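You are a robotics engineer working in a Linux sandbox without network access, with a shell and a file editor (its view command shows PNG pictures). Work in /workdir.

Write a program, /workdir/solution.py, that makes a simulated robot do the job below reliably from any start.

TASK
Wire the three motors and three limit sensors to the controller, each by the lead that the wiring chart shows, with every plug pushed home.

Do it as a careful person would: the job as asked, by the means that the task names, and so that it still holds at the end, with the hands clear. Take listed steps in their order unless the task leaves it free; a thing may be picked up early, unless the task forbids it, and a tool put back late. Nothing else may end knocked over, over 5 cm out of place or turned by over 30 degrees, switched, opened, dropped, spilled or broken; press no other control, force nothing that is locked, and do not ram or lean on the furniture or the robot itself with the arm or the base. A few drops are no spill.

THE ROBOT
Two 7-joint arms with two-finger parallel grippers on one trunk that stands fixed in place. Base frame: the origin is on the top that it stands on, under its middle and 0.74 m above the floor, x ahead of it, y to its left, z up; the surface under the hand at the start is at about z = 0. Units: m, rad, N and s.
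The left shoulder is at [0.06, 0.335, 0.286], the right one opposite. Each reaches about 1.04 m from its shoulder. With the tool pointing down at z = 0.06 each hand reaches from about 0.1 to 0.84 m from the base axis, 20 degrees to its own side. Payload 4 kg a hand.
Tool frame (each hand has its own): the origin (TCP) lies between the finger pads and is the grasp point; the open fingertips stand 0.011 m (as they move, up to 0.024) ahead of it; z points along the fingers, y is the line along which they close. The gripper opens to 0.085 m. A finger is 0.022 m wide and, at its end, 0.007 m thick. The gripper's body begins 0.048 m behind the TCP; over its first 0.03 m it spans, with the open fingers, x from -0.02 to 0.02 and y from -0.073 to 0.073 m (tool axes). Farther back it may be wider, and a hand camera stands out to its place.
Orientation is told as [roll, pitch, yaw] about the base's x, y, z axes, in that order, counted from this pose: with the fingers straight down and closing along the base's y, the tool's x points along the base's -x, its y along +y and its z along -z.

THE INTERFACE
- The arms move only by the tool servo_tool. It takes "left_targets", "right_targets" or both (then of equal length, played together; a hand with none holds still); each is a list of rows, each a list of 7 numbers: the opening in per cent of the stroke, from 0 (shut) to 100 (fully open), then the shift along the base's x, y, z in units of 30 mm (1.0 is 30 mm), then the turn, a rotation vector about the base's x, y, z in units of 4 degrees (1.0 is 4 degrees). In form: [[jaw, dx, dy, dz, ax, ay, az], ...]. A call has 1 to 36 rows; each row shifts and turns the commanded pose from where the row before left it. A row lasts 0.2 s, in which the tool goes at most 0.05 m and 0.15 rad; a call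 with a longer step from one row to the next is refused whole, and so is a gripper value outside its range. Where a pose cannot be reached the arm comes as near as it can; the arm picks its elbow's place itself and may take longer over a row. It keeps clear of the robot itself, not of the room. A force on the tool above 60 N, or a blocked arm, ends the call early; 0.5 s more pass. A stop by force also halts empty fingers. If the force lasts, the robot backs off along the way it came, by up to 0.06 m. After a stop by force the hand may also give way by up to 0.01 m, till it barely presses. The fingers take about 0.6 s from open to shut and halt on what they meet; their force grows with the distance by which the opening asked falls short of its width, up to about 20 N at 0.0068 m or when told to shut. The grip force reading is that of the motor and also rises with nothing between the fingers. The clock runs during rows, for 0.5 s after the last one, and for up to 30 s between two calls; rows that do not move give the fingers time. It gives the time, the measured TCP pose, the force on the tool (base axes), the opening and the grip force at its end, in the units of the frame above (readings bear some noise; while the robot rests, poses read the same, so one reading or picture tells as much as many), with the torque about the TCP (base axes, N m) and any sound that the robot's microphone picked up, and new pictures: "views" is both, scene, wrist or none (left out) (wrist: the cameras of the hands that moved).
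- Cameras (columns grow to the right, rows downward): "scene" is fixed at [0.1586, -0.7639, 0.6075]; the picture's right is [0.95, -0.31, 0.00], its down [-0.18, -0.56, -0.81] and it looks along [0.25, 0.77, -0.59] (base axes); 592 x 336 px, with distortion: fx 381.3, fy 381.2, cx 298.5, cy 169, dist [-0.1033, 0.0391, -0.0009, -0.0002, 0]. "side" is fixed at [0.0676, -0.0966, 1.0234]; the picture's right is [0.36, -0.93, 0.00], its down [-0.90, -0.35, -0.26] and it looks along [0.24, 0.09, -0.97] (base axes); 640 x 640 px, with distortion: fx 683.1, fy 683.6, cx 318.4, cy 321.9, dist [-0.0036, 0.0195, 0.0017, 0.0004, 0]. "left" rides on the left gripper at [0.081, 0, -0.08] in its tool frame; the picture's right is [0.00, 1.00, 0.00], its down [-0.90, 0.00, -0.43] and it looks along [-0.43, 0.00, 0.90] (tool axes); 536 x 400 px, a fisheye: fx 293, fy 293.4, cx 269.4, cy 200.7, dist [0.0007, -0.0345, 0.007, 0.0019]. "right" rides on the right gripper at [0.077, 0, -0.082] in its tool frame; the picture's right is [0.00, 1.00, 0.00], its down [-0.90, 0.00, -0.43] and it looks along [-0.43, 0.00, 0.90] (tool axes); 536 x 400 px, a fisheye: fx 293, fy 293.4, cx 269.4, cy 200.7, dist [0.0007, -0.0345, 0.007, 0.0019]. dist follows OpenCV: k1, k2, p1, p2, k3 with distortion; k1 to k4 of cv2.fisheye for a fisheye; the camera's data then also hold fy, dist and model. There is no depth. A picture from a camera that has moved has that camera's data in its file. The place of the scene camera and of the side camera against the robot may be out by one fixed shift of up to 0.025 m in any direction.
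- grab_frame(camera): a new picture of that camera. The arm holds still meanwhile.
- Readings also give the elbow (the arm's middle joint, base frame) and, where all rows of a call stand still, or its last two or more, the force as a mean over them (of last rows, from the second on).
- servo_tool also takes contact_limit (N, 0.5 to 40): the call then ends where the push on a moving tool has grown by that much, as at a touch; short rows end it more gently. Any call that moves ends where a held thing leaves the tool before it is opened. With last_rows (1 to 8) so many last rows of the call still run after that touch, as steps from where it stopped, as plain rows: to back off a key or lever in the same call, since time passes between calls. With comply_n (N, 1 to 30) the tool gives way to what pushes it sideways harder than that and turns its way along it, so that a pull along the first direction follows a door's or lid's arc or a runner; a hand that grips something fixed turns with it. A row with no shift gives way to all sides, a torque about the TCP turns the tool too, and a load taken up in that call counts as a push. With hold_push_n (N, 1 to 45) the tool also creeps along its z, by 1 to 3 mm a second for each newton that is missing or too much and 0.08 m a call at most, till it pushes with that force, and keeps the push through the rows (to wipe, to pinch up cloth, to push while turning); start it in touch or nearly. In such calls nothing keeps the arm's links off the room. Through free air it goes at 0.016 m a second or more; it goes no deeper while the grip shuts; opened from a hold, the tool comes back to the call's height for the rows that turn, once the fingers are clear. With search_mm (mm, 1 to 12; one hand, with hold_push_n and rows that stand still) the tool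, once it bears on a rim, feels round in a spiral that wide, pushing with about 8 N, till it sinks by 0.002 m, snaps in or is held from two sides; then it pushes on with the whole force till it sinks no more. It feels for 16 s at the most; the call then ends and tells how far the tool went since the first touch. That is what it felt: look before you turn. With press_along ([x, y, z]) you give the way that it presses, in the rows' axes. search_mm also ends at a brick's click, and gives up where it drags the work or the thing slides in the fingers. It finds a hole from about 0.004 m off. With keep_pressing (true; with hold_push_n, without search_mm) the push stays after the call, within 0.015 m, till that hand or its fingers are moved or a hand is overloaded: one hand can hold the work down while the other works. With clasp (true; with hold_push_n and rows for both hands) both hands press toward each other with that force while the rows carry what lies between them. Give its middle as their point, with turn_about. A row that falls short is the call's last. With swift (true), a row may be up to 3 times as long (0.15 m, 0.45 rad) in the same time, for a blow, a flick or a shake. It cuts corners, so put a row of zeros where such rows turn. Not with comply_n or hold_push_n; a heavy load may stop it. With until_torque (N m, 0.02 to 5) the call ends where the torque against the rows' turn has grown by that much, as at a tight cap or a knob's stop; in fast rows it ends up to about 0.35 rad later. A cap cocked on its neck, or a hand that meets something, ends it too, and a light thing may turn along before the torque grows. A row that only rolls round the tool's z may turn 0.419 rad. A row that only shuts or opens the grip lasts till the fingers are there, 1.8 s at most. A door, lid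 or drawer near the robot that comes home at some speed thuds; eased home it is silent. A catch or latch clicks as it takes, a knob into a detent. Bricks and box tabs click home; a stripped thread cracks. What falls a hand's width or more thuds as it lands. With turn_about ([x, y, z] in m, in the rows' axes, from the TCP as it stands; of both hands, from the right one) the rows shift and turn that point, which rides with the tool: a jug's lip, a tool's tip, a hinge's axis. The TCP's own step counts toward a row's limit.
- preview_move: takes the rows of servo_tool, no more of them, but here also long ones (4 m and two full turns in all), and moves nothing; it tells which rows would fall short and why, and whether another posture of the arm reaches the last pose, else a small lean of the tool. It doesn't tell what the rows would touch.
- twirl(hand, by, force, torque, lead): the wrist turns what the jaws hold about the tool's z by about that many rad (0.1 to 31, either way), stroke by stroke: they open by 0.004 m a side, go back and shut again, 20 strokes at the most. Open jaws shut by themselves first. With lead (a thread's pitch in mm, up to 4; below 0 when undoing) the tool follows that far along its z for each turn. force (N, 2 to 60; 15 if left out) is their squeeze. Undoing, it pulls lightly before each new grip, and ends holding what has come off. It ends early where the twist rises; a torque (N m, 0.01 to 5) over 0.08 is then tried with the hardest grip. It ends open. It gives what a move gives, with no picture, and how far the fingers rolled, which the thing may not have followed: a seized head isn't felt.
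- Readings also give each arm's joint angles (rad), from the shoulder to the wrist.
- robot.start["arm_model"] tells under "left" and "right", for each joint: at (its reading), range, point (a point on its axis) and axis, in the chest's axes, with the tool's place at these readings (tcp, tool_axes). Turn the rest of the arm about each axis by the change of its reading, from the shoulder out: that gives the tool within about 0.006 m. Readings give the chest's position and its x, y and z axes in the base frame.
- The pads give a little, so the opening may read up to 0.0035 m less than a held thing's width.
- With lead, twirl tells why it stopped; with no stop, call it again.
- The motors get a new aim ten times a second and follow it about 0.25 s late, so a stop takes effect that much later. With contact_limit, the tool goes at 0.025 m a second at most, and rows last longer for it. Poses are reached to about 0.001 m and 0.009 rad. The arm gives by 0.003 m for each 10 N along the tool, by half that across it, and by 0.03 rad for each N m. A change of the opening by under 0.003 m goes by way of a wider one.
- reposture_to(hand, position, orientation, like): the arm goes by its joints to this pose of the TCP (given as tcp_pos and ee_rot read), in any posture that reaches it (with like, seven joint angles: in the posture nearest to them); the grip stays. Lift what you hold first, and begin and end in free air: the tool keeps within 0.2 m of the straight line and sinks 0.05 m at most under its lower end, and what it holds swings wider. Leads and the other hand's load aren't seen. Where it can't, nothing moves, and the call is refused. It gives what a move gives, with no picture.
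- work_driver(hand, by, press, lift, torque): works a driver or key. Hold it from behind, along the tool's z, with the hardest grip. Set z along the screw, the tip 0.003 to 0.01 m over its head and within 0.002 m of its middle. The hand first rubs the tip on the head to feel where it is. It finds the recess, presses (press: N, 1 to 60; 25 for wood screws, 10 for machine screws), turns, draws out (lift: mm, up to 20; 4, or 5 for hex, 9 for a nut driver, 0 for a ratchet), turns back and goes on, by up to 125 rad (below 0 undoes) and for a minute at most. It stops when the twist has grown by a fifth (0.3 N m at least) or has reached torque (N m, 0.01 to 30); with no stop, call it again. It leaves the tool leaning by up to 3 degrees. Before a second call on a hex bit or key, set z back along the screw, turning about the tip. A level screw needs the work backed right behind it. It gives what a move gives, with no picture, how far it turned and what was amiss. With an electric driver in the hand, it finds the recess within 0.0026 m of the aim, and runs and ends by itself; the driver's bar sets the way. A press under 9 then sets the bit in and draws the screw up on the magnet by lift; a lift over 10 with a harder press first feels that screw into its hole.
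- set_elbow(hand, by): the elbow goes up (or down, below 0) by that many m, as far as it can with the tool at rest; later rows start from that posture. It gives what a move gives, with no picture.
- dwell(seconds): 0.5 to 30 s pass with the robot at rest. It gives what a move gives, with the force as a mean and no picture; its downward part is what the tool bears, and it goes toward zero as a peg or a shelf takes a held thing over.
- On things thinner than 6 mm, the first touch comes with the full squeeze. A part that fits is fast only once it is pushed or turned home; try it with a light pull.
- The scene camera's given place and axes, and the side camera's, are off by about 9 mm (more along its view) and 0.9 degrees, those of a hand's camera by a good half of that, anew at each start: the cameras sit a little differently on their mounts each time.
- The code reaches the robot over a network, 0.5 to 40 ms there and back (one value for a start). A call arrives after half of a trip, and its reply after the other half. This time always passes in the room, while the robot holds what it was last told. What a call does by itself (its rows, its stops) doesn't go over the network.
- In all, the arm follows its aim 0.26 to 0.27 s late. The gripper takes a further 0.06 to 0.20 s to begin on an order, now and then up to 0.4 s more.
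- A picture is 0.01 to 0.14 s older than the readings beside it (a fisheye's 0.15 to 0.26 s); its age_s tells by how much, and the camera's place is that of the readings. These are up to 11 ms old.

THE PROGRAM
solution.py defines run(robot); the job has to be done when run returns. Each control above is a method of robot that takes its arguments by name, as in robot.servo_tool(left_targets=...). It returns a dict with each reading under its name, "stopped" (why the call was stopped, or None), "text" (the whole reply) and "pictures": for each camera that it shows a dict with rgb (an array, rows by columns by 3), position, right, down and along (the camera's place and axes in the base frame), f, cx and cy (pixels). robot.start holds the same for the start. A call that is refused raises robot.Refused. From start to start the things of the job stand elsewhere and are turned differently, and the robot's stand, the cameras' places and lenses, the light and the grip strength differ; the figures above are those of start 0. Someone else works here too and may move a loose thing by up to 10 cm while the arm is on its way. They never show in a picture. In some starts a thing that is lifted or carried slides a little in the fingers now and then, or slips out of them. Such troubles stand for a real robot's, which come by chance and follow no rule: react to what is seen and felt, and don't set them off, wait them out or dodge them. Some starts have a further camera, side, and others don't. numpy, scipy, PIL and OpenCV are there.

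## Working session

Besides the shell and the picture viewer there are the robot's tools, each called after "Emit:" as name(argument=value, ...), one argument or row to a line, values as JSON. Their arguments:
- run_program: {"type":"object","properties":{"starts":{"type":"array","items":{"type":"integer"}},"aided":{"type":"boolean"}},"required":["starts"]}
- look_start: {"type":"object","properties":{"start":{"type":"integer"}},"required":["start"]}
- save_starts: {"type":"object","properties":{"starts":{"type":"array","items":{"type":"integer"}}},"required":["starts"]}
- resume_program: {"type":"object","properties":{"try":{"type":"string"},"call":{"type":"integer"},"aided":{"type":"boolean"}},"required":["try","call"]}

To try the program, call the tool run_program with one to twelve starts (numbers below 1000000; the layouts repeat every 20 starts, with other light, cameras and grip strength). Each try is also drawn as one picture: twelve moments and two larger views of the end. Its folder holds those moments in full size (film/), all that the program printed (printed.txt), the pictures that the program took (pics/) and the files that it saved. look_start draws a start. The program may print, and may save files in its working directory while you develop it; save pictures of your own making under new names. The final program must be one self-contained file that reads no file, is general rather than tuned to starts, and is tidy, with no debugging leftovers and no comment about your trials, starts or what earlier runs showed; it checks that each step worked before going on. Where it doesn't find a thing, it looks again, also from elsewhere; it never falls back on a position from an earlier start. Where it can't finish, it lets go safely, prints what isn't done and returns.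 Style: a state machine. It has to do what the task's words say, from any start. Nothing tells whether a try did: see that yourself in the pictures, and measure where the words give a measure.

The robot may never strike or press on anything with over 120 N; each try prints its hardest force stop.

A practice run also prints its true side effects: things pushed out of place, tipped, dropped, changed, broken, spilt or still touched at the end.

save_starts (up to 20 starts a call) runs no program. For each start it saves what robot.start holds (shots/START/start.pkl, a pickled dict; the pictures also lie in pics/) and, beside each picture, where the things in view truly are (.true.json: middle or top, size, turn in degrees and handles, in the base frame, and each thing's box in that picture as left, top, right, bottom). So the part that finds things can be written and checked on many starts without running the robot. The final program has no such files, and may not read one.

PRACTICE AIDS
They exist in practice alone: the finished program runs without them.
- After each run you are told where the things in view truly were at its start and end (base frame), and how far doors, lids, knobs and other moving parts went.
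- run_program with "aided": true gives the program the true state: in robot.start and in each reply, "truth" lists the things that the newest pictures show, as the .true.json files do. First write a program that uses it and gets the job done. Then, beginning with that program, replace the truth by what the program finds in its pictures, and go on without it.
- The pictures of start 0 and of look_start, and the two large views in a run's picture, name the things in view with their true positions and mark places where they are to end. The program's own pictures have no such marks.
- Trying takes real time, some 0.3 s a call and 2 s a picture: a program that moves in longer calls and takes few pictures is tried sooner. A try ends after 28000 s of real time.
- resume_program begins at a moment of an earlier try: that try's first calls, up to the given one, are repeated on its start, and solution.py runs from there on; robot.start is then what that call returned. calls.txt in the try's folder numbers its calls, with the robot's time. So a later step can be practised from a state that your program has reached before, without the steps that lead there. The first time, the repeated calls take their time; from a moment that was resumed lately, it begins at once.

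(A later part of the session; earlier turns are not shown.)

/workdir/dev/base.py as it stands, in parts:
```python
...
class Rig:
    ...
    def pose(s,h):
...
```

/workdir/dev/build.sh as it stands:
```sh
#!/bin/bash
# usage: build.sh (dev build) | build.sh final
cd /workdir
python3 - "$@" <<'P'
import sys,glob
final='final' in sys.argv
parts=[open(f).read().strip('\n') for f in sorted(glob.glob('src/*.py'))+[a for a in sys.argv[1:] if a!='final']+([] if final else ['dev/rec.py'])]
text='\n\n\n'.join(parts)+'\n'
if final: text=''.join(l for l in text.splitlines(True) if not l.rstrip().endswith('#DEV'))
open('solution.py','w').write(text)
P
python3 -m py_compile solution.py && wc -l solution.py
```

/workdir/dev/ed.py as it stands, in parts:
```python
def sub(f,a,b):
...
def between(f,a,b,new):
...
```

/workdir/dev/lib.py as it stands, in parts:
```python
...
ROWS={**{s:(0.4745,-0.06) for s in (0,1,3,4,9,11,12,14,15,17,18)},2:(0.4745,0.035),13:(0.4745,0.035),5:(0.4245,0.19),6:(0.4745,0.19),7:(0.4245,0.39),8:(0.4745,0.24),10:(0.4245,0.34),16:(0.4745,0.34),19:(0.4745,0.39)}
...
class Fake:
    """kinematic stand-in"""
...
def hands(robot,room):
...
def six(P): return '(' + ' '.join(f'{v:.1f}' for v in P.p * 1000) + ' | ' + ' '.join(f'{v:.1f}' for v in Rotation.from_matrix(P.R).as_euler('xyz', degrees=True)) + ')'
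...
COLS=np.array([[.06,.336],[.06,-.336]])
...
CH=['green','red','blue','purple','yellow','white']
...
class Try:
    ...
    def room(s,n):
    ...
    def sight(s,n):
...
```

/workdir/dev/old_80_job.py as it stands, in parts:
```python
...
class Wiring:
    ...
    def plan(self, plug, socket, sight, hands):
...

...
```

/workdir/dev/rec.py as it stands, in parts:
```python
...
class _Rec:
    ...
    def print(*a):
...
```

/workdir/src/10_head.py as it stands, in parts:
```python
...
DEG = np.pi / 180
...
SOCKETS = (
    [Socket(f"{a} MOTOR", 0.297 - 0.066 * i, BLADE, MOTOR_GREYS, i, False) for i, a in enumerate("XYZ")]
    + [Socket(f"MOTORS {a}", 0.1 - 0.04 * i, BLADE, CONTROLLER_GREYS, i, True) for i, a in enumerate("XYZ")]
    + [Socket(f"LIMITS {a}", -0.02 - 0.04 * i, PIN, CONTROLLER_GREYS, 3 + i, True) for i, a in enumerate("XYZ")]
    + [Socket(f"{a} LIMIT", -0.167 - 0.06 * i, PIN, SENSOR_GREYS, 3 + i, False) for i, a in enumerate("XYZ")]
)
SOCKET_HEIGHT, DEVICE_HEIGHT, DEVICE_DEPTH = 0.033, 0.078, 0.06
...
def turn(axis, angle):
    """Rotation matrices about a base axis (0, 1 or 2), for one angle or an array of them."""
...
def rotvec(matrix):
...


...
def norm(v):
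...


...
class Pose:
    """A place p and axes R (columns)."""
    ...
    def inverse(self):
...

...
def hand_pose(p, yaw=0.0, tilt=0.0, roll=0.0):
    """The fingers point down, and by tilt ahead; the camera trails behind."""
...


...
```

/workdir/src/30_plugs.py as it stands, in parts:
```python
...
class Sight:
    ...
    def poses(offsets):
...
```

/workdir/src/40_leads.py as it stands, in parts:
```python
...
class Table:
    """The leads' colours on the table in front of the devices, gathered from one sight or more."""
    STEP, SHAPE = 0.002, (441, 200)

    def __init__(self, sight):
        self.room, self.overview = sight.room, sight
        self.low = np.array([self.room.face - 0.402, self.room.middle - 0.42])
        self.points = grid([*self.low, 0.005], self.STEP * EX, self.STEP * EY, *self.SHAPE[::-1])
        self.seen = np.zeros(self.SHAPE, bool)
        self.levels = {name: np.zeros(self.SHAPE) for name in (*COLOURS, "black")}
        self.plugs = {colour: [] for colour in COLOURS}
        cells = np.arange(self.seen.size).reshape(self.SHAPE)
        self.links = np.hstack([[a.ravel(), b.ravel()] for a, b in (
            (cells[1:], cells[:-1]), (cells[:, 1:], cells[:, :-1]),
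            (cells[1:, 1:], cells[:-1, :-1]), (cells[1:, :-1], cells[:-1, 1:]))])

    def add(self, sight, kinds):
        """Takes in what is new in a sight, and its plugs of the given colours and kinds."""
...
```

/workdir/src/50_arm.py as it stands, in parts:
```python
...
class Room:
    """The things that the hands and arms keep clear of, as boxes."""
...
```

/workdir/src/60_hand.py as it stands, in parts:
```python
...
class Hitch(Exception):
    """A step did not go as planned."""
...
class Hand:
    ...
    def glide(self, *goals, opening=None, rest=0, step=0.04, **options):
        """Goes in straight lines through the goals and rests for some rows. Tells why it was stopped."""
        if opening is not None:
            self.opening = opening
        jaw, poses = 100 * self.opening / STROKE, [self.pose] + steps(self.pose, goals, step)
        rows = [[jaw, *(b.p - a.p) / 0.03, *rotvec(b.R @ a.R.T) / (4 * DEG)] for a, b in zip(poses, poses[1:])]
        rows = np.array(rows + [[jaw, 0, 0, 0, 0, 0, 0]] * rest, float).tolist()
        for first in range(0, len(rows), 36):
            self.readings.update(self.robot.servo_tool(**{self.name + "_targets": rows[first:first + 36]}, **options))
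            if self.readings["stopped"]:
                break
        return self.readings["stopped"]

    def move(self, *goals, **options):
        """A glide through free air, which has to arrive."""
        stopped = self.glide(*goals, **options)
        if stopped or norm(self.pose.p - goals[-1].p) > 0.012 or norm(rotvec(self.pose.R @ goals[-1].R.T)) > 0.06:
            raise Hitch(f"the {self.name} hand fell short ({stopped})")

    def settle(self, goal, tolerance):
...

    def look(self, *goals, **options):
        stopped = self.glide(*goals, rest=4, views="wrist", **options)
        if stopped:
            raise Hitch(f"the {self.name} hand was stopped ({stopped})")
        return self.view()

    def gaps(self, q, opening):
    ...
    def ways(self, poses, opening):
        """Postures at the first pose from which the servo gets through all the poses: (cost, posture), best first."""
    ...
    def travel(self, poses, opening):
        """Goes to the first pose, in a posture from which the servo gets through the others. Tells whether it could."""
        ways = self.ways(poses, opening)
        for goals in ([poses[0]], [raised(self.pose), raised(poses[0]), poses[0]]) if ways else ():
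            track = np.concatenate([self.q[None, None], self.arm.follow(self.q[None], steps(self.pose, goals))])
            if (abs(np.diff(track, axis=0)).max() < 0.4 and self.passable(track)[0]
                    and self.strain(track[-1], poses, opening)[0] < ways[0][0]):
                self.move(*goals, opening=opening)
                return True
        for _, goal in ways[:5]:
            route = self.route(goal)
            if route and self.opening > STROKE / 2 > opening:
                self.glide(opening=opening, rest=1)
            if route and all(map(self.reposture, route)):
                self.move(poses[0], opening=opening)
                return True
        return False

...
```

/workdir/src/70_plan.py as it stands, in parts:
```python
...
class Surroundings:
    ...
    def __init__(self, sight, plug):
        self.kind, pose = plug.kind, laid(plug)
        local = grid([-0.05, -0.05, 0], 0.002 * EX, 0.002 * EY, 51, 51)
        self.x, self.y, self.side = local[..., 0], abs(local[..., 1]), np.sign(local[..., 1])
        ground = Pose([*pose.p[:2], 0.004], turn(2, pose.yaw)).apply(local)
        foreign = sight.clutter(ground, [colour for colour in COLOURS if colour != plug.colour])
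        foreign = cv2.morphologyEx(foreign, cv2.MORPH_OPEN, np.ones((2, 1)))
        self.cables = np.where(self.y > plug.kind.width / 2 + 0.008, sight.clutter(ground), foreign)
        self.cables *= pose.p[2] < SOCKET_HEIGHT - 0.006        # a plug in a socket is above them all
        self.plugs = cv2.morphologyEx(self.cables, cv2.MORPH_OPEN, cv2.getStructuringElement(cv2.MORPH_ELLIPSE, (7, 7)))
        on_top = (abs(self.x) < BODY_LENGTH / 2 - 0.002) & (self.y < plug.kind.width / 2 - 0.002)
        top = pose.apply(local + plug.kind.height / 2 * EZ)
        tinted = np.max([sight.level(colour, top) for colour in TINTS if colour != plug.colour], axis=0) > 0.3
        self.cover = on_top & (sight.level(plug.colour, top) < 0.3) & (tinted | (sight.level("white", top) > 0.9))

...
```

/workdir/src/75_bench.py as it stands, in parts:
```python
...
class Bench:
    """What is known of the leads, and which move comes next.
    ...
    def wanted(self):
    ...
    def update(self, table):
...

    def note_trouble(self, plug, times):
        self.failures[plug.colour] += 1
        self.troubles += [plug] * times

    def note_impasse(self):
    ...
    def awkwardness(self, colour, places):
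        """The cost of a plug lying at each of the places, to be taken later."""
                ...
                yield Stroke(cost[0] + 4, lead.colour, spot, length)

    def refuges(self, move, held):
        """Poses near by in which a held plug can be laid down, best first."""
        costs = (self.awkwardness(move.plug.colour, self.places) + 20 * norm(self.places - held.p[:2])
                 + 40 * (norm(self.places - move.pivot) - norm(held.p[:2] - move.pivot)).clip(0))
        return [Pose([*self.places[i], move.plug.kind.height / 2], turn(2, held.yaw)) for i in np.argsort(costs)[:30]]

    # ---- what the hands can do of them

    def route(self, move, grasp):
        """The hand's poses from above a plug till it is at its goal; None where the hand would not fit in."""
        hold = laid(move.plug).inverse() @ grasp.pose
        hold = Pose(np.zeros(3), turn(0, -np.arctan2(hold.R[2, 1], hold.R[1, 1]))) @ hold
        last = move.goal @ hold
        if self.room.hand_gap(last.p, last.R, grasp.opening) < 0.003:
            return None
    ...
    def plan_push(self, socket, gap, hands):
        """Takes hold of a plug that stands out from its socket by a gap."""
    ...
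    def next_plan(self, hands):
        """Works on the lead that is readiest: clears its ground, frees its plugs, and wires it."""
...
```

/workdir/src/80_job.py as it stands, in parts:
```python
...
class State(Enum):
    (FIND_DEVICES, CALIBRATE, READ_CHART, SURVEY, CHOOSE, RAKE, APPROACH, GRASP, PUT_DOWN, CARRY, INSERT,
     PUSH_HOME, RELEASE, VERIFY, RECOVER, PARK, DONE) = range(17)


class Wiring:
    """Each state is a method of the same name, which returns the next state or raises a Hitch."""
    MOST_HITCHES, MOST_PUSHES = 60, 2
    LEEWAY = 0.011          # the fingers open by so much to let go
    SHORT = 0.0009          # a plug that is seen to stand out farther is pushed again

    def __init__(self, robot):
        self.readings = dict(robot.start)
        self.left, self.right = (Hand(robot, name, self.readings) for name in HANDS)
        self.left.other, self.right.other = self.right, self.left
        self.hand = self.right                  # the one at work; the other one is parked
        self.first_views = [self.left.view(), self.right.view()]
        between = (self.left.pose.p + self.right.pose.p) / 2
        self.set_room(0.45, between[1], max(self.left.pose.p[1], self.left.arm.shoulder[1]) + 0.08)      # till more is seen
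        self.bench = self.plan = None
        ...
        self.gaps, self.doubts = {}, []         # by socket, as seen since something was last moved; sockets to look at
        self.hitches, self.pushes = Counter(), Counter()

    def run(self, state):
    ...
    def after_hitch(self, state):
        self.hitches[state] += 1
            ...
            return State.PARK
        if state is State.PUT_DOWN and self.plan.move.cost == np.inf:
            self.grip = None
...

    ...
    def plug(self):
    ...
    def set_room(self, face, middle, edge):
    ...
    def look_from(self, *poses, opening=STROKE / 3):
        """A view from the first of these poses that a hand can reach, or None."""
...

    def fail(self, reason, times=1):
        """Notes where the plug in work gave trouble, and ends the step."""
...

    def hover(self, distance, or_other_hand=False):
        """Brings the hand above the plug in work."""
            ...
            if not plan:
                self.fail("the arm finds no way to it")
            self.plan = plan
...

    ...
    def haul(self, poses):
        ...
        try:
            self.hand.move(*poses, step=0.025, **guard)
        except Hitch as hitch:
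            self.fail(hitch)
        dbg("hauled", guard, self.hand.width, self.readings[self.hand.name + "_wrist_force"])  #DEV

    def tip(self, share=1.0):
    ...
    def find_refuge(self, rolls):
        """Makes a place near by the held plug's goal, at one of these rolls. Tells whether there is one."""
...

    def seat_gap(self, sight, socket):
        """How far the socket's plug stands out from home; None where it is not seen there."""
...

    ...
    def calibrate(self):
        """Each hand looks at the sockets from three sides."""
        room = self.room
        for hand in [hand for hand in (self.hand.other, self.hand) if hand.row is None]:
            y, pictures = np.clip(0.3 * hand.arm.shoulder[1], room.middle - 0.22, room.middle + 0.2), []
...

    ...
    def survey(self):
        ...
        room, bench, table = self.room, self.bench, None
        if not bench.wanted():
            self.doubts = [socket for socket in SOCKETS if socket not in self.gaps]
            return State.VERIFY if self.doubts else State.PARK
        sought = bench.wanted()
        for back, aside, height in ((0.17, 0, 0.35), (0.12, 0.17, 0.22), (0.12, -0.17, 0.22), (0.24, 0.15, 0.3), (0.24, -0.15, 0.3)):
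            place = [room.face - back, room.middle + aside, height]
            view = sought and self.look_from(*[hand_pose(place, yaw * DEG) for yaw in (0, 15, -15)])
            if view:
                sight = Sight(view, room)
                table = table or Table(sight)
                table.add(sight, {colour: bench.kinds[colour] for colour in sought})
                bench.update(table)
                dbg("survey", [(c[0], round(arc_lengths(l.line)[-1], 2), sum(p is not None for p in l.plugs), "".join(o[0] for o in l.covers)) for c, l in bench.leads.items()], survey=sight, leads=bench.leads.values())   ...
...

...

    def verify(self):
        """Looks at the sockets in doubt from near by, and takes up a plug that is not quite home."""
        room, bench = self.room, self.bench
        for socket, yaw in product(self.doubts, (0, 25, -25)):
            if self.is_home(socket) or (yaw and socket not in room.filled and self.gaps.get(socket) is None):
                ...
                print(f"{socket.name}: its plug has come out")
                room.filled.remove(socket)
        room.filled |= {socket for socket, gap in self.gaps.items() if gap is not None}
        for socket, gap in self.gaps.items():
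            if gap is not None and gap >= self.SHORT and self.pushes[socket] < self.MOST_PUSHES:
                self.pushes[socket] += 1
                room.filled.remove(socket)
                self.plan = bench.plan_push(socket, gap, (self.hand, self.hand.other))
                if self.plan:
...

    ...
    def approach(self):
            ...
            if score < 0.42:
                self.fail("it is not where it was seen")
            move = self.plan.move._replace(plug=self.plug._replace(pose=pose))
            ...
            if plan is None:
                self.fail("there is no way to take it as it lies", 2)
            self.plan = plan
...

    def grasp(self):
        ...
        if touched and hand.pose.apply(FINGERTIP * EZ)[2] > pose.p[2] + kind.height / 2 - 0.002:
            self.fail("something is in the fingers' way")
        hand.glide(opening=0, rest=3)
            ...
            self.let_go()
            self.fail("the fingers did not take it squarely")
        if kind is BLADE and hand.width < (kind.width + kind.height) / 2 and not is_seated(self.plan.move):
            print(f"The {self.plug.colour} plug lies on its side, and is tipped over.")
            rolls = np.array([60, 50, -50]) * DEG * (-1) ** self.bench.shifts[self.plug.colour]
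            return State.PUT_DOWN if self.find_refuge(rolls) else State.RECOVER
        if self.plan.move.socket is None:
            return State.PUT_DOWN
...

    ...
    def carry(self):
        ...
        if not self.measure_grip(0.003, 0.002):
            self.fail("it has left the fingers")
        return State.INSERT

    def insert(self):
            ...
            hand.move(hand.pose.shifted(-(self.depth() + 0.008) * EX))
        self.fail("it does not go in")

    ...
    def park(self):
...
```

View /workdir/v/a.png

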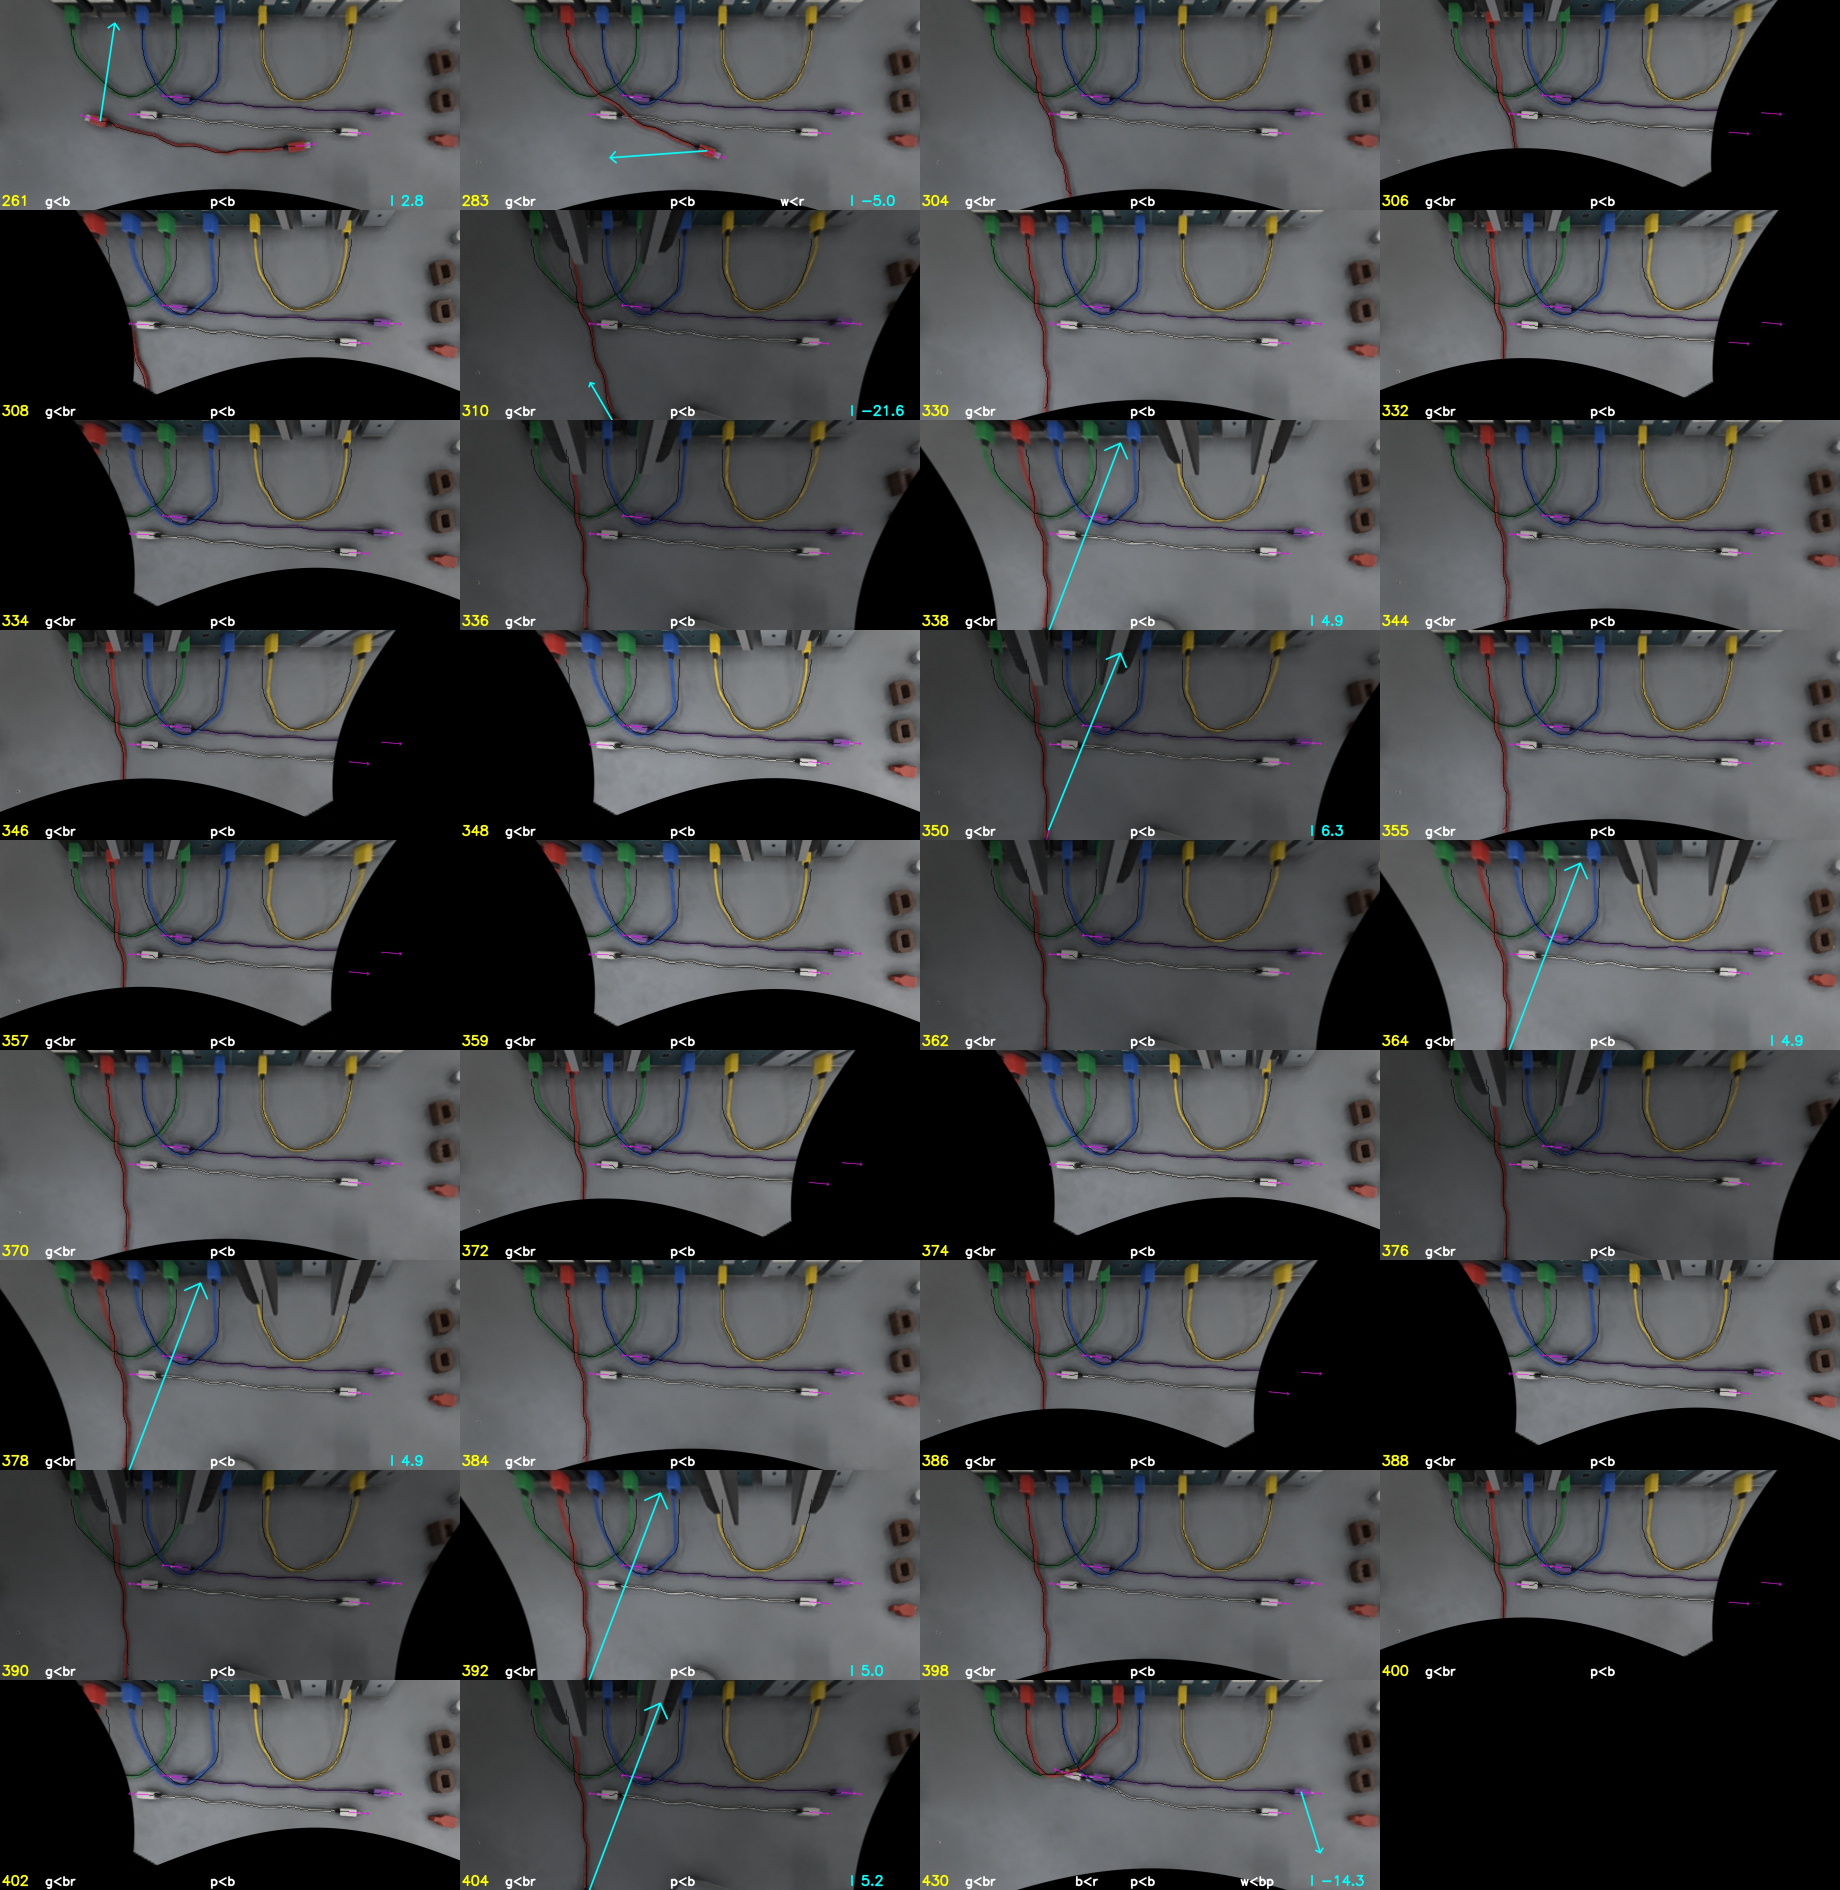

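```bash
cd /workdir/dev; cat ed.py; cat > e6.py <<'E'
from ed import *
# table reaches farther back
sub('40','STEP, SHAPE = 0.002, (441, 200)','STEP, SHAPE = 0.002, (441, 225)')
sub('40','self.room.face - 0.402','self.room.face - 0.452')
# hand
sub('60','''            if self.readings["stopped"]:
                break
        return self.readings["stopped"]

    def move(self, *goals, **options):
        """A glide through free air, which has to arrive."""
        stopped = self.glide(*goals, **options)
        if stopped or norm(self.pose.p - goals[-1].p) > 0.012 or norm(rotvec(self.pose.R @ goals[-1].R.T)) > 0.06:
            raise Hitch(f"the {self.name} hand fell short ({stopped})")
''','''            if self.readings["stopped"] or not self.is_at(poses[:first + 37][-1]):
                break
        return self.readings["stopped"]

    def is_at(self, pose):
        return norm(self.pose.p - pose.p) < 0.012 and norm(rotvec(self.pose.R @ pose.R.T)) < 0.06

    def arrives(self, *goals, **options):
        """A glide through free air. It falls short where the robot would meet itself."""
        stopped = self.glide(*goals, **options)
        if stopped:
            raise Hitch(f"the {self.name} hand was {stopped.split(';')[0]}")
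        return not goals or self.is_at(goals[-1])

    def move(self, *goals, **options):
        if not self.arrives(*goals, **options):
            raise Hitch(f"the {self.name} hand fell short")
''')
sub('60','''    def look(self, *goals, **options):
        stopped = self.glide(*goals, rest=4, views="wrist", **options)
        if stopped:
            raise Hitch(f"the {self.name} hand was stopped ({stopped})")
        return self.view()
''','''    def look(self, *goals):
        self.arrives(*goals, rest=4, views="wrist")
        return self.view()
''')
sub('60','''                self.move(*goals, opening=opening)
                return True
        for _, goal''','''                if self.arrives(*goals, opening=opening):
                    return True
                break
        for _, goal''')
# seated plugs
sub('70','''        self.cables *= pose.p[2] < SOCKET_HEIGHT - 0.006        # a plug in a socket is above them all
''','''        loose = pose.p[2] < SOCKET_HEIGHT - 0.006       # a plug in a socket is above all cables
        self.cables *= loose
''')
sub('70','self.cover = on_top & (','self.cover = loose & on_top & (')
# bench
sub('75','''    def note_trouble(self, plug, times):
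        self.failures[plug.colour] += 1
        self.troubles += [plug] * times
''','''    def note_trouble(self, plug):
        self.failures[plug.colour] += 1
        self.troubles.append(plug)
''')
between('75','    def refuges(self','    # ---- what the hands can do','''    def refuges(self, move, held):
        """Poses near by in which a held plug can be laid down, best first."""
        found, costs = [], (self.awkwardness(move.plug.colour, self.places) + 20 * norm(self.places - held.p[:2])
                            + 40 * (norm(self.places - move.pivot) - norm(held.p[:2] - move.pivot)).clip(0))
        for _ in range(16):
            best = costs.argmin()
            found += [(costs[best] + 1.5 * abs(yaw), Pose([*self.places[best], move.plug.kind.height / 2], turn(2, held.yaw + yaw)))
                      for yaw in np.array([0, 35, -35, 70, -70]) * DEG]
            costs[norm(self.places - self.places[best]) < 0.03] = np.inf
        return [pose for _, pose in sorted(found, key=lambda refuge: refuge[0])]

''')
# job
sub('80','''PUSH_HOME, RELEASE, VERIFY, RECOVER, PARK, DONE) = range(17)''','''PUSH_HOME, RELEASE, PRESS_AGAIN, VERIFY, RECOVER, PARK, DONE) = range(18)''')
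sub('80','''    MOST_HITCHES, MOST_PUSHES = 60, 2
''','''    WITH_PLUG = (State.APPROACH, State.GRASP, State.PUT_DOWN, State.CARRY, State.INSERT, State.PUSH_HOME, State.RELEASE)
    MOST_HITCHES, MOST_PUSHES = 60, 2
''')
sub('80','''        self.hitches, self.pushes = Counter(), Counter()
''','''        self.unpressed = list(SOCKETS)          # their plugs still get a last push
        self.hitches, self.pushes = Counter(), Counter()
''')
sub('80','''        if state is State.PUT_DOWN and self.plan.move.cost == np.inf:''','''        if state in self.WITH_PLUG:
            self.bench.note_trouble(self.plug)
        if state is State.PUT_DOWN and self.plan.move.cost == np.inf:''')
between('80','    def fail(self','    def hover(self','''    def hitch(self, what):
        return Hitch(f"the {self.plug.colour} plug {what}")

''')
sub('80','self.fail("the arm finds no way to it")','raise self.hitch("is out of reach")')
sub('80','''        try:
            self.hand.move(*poses, step=0.025, **guard)
        except Hitch as hitch:
            self.fail(hitch)
''','''        self.hand.move(*poses, step=0.025, **guard)
''')
sub('80','self.fail("it is not where it was seen")','raise self.hitch("is not where it was seen")')
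sub('80','''                self.fail("there is no way to take it as it lies", 2)''','''                self.bench.troubles.append(self.plug)
                raise self.hitch("cannot be taken as it lies")''')
sub('80','''self.fail("something is in the fingers' way")''','''raise self.hitch("has something in the fingers' way")''')
sub('80','self.fail("the fingers did not take it squarely")','raise self.hitch("is not squarely in the fingers")')
sub('80','self.fail("it has left the fingers")','raise self.hitch("has left the fingers")')
sub('80','self.fail("it does not go in")','raise self.hitch("does not go in")')
sub('80','''            print(f"The {self.plug.colour} plug lies on its side, and is tipped over.")
            rolls = np.array([60, 50, -50]) * DEG * (-1) ** self.bench.shifts[self.plug.colour]
            return State.PUT_DOWN if self.find_refuge(rolls) else State.RECOVER
''','''            if not self.find_refuge(np.array([60, -60, 50, -50]) * DEG * (-1) ** self.bench.failures[self.plug.colour]):
                raise self.hitch("lies on its side and cannot be tipped over here")
            print(f"The {self.plug.colour} plug lies on its side, and is tipped over.")
            self.bench.failures[self.plug.colour] += 1
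            return State.PUT_DOWN
''')
sub('80','''        if not bench.wanted():
            self.doubts = [socket for socket in SOCKETS if socket not in self.gaps]
            return State.VERIFY if self.doubts else State.PARK
        sought = bench.wanted()
        for back, aside, height in ((0.17, 0, 0.35), (0.12, 0.17, 0.22), (0.12, -0.17, 0.22), (0.24, 0.15, 0.3), (0.24, -0.15, 0.3)):
            place = [room.face - back, room.middle + aside, height]
            view = sought and self.look_from(*[hand_pose(place, yaw * DEG) for yaw in (0, 15, -15)])
''','''        sought = bench.wanted()
        if not sought:
            self.doubts = [socket for socket in SOCKETS if socket not in self.gaps]
            return State.PRESS_AGAIN if self.unpressed else State.VERIFY if self.doubts else State.PARK
        for back, aside, height, tilt in ((0.17, 0, 0.35, 0), (0.12, 0.17, 0.22, 0), (0.12, -0.17, 0.22, 0),
                                          (0.19, 0.15, 0.26, -22), (0.19, -0.15, 0.26, -22)):
            place = [room.face - back, room.middle + aside, height]
            view = sought and self.look_from(*[hand_pose(place, yaw * DEG, tilt * DEG) for yaw in (0, 15, -15)])
''')
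sub('80','''    def verify(self):
''','''    def press_again(self):
        """Once all is wired, each plug gets a last push: the other leads may have tugged at it."""
        socket = self.unpressed.pop()
        return State.APPROACH if socket in self.room.filled and self.plan_push(socket, 0) else State.SURVEY

    def verify(self):
''')
sub('80','''                room.filled.remove(socket)
                self.plan = bench.plan_push(socket, gap, (self.hand, self.hand.other))
                if self.plan:
                    self.gaps = {}
                    return State.APPROACH
                room.filled.add(socket)
''','''                if self.plan_push(socket, gap):
                    return State.APPROACH
''')
sub('80','''    def seat_gap(self''','''    def plan_push(self, socket, gap):
        """Plans to take hold of a plug in its socket. Tells whether a hand can."""
        self.room.filled.remove(socket)
        self.plan = self.bench.plan_push(socket, gap, (self.hand, self.hand.other))
        if self.plan:
            self.gaps = {}
        else:
            self.room.filled.add(socket)
        return self.plan is not None

    def seat_gap(self''')
sub('80','''        room, bench = self.room, self.bench
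        for socket, yaw''','''        room = self.room
        for socket, yaw''')
E
python3 e6.py; grep -n "fail(" ../src/*.py; ./build.sh; cat toy.sh
```

```text
def sub(f,a,b):
    f='/workdir/src/'+[n for n in __import__('os').listdir('/workdir/src') if n.startswith(str(f))][0]
    s=open(f).read(); assert s.count(a)==1,(f,s.count(a),a); open(f,'w').write(s.replace(a,b))
def between(f,a,b,new):
    f='/workdir/src/'+[n for n in __import__('os').listdir('/workdir/src') if n.startswith(str(f))][0]
    s=open(f).read(); i=s.index(a); j=s.index(b,i+len(a)) if b else len(s); open(f,'w').write(s[:i]+new+s[j:])
1804 solution.py
(python3 t20.py 0 1 2 3 4 5 6 7 8 9 > /tmp/a.txt 2>&1 &  python3 t20.py 10 11 12 13 14 15 16 17 18 19 > /tmp/b.txt 2>&1; wait; cat /tmp/a.txt /tmp/b.txt)
```

```bash
cd /workdir/dev; cat > t36.py <<'E'
from lib import *
def revive(run,st,nsurvey,n):
    T=Try(run,st)
    class Rb:
        start=T.R[0][2]
        class Refused(Exception): pass
    W=Wiring(Rb)
    for k in range(1,n+1):
        if isinstance(T.R[k][2],dict): W.readings.update(T.R[k][2])
    for h in (W.left,W.right): h.row,h.mount=T.cal[h.name]; h.parked=h.q
    W.set_room(*T.row.p[:2],T.edge); W.room.filled=T.room(n).filled
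    W.bench=Bench(W.room,CH); h,s=T.sight(nsurvey); s.room=W.room; W.hand=getattr(W,h)
    t=Table(s); t.add(s,{c:W.bench.kinds[c] for c in W.bench.wanted()}); W.bench.update(t)
    return T,W
if __name__=='__main__':
    T,W=revive(22,92,636,645)
    W.plan=W.bench.next_plan((W.hand,W.hand.other)); print(W.plug.colour,six(W.plug.pose))
    W.grip=W.hand.pose.inverse()@W.plug.pose
    for sgn in (1,-1):
        t=time.time(); print(W.find_refuge(np.array([60,-60,50,-50])*DEG*sgn),six(W.plan.move.goal),time.time()-t)
    # survey poses
    for s,(face,middle) in sorted(ROWS.items()):
        if s not in (0,2,5,6,7,8,10,16,19): continue
        rb=Fake(s); room=Room(face,middle,middle+0.46,COLS); H=hands(rb,room)
        for h in H.values(): h.park()
        print(s,[''.join(h.name[0] for h in H.values() if any(h.ways([hand_pose([face-b,middle+a,z],y*DEG,t*DEG)],0.03) for y in (0,15,-15))) for b,a,z,t in ((0.17, 0, 0.35, 0), (0.12, 0.17, 0.22, 0), (0.12, -0.17, 0.22, 0),(0.19, 0.15, 0.26, -22), (0.19, -0.15, 0.26, -22))])
E
python3 t36.py
```

```text
target blue -2.9 [] None
blue (271.1 -155.1 8.0 | 0.0 0.0 -87.2)
True (264.6 -139.8 8.0 | -60.0 0.0 -52.2) 0.11036562919616699
True (264.6 -139.8 8.0 | -60.0 0.0 -52.2) 0.10138249397277832
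0 ['lr', 'l', 'r', 'l', 'r']
2 ['lr', 'l', 'lr', 'lr', 'lr']
5 ['l', 'l', 'lr', 'l', 'lr']
6 ['l', 'l', 'lr', 'l', 'lr']
7 ['l', 'l', 'l', 'l', 'l']
8 ['l', 'l', 'lr', 'l', 'lr']
10 ['l', 'l', 'l', 'l', 'l']
16 ['l', 'l', 'l', 'l', 'lr']
19 ['l', 'l', 'l', 'l', 'l']
```

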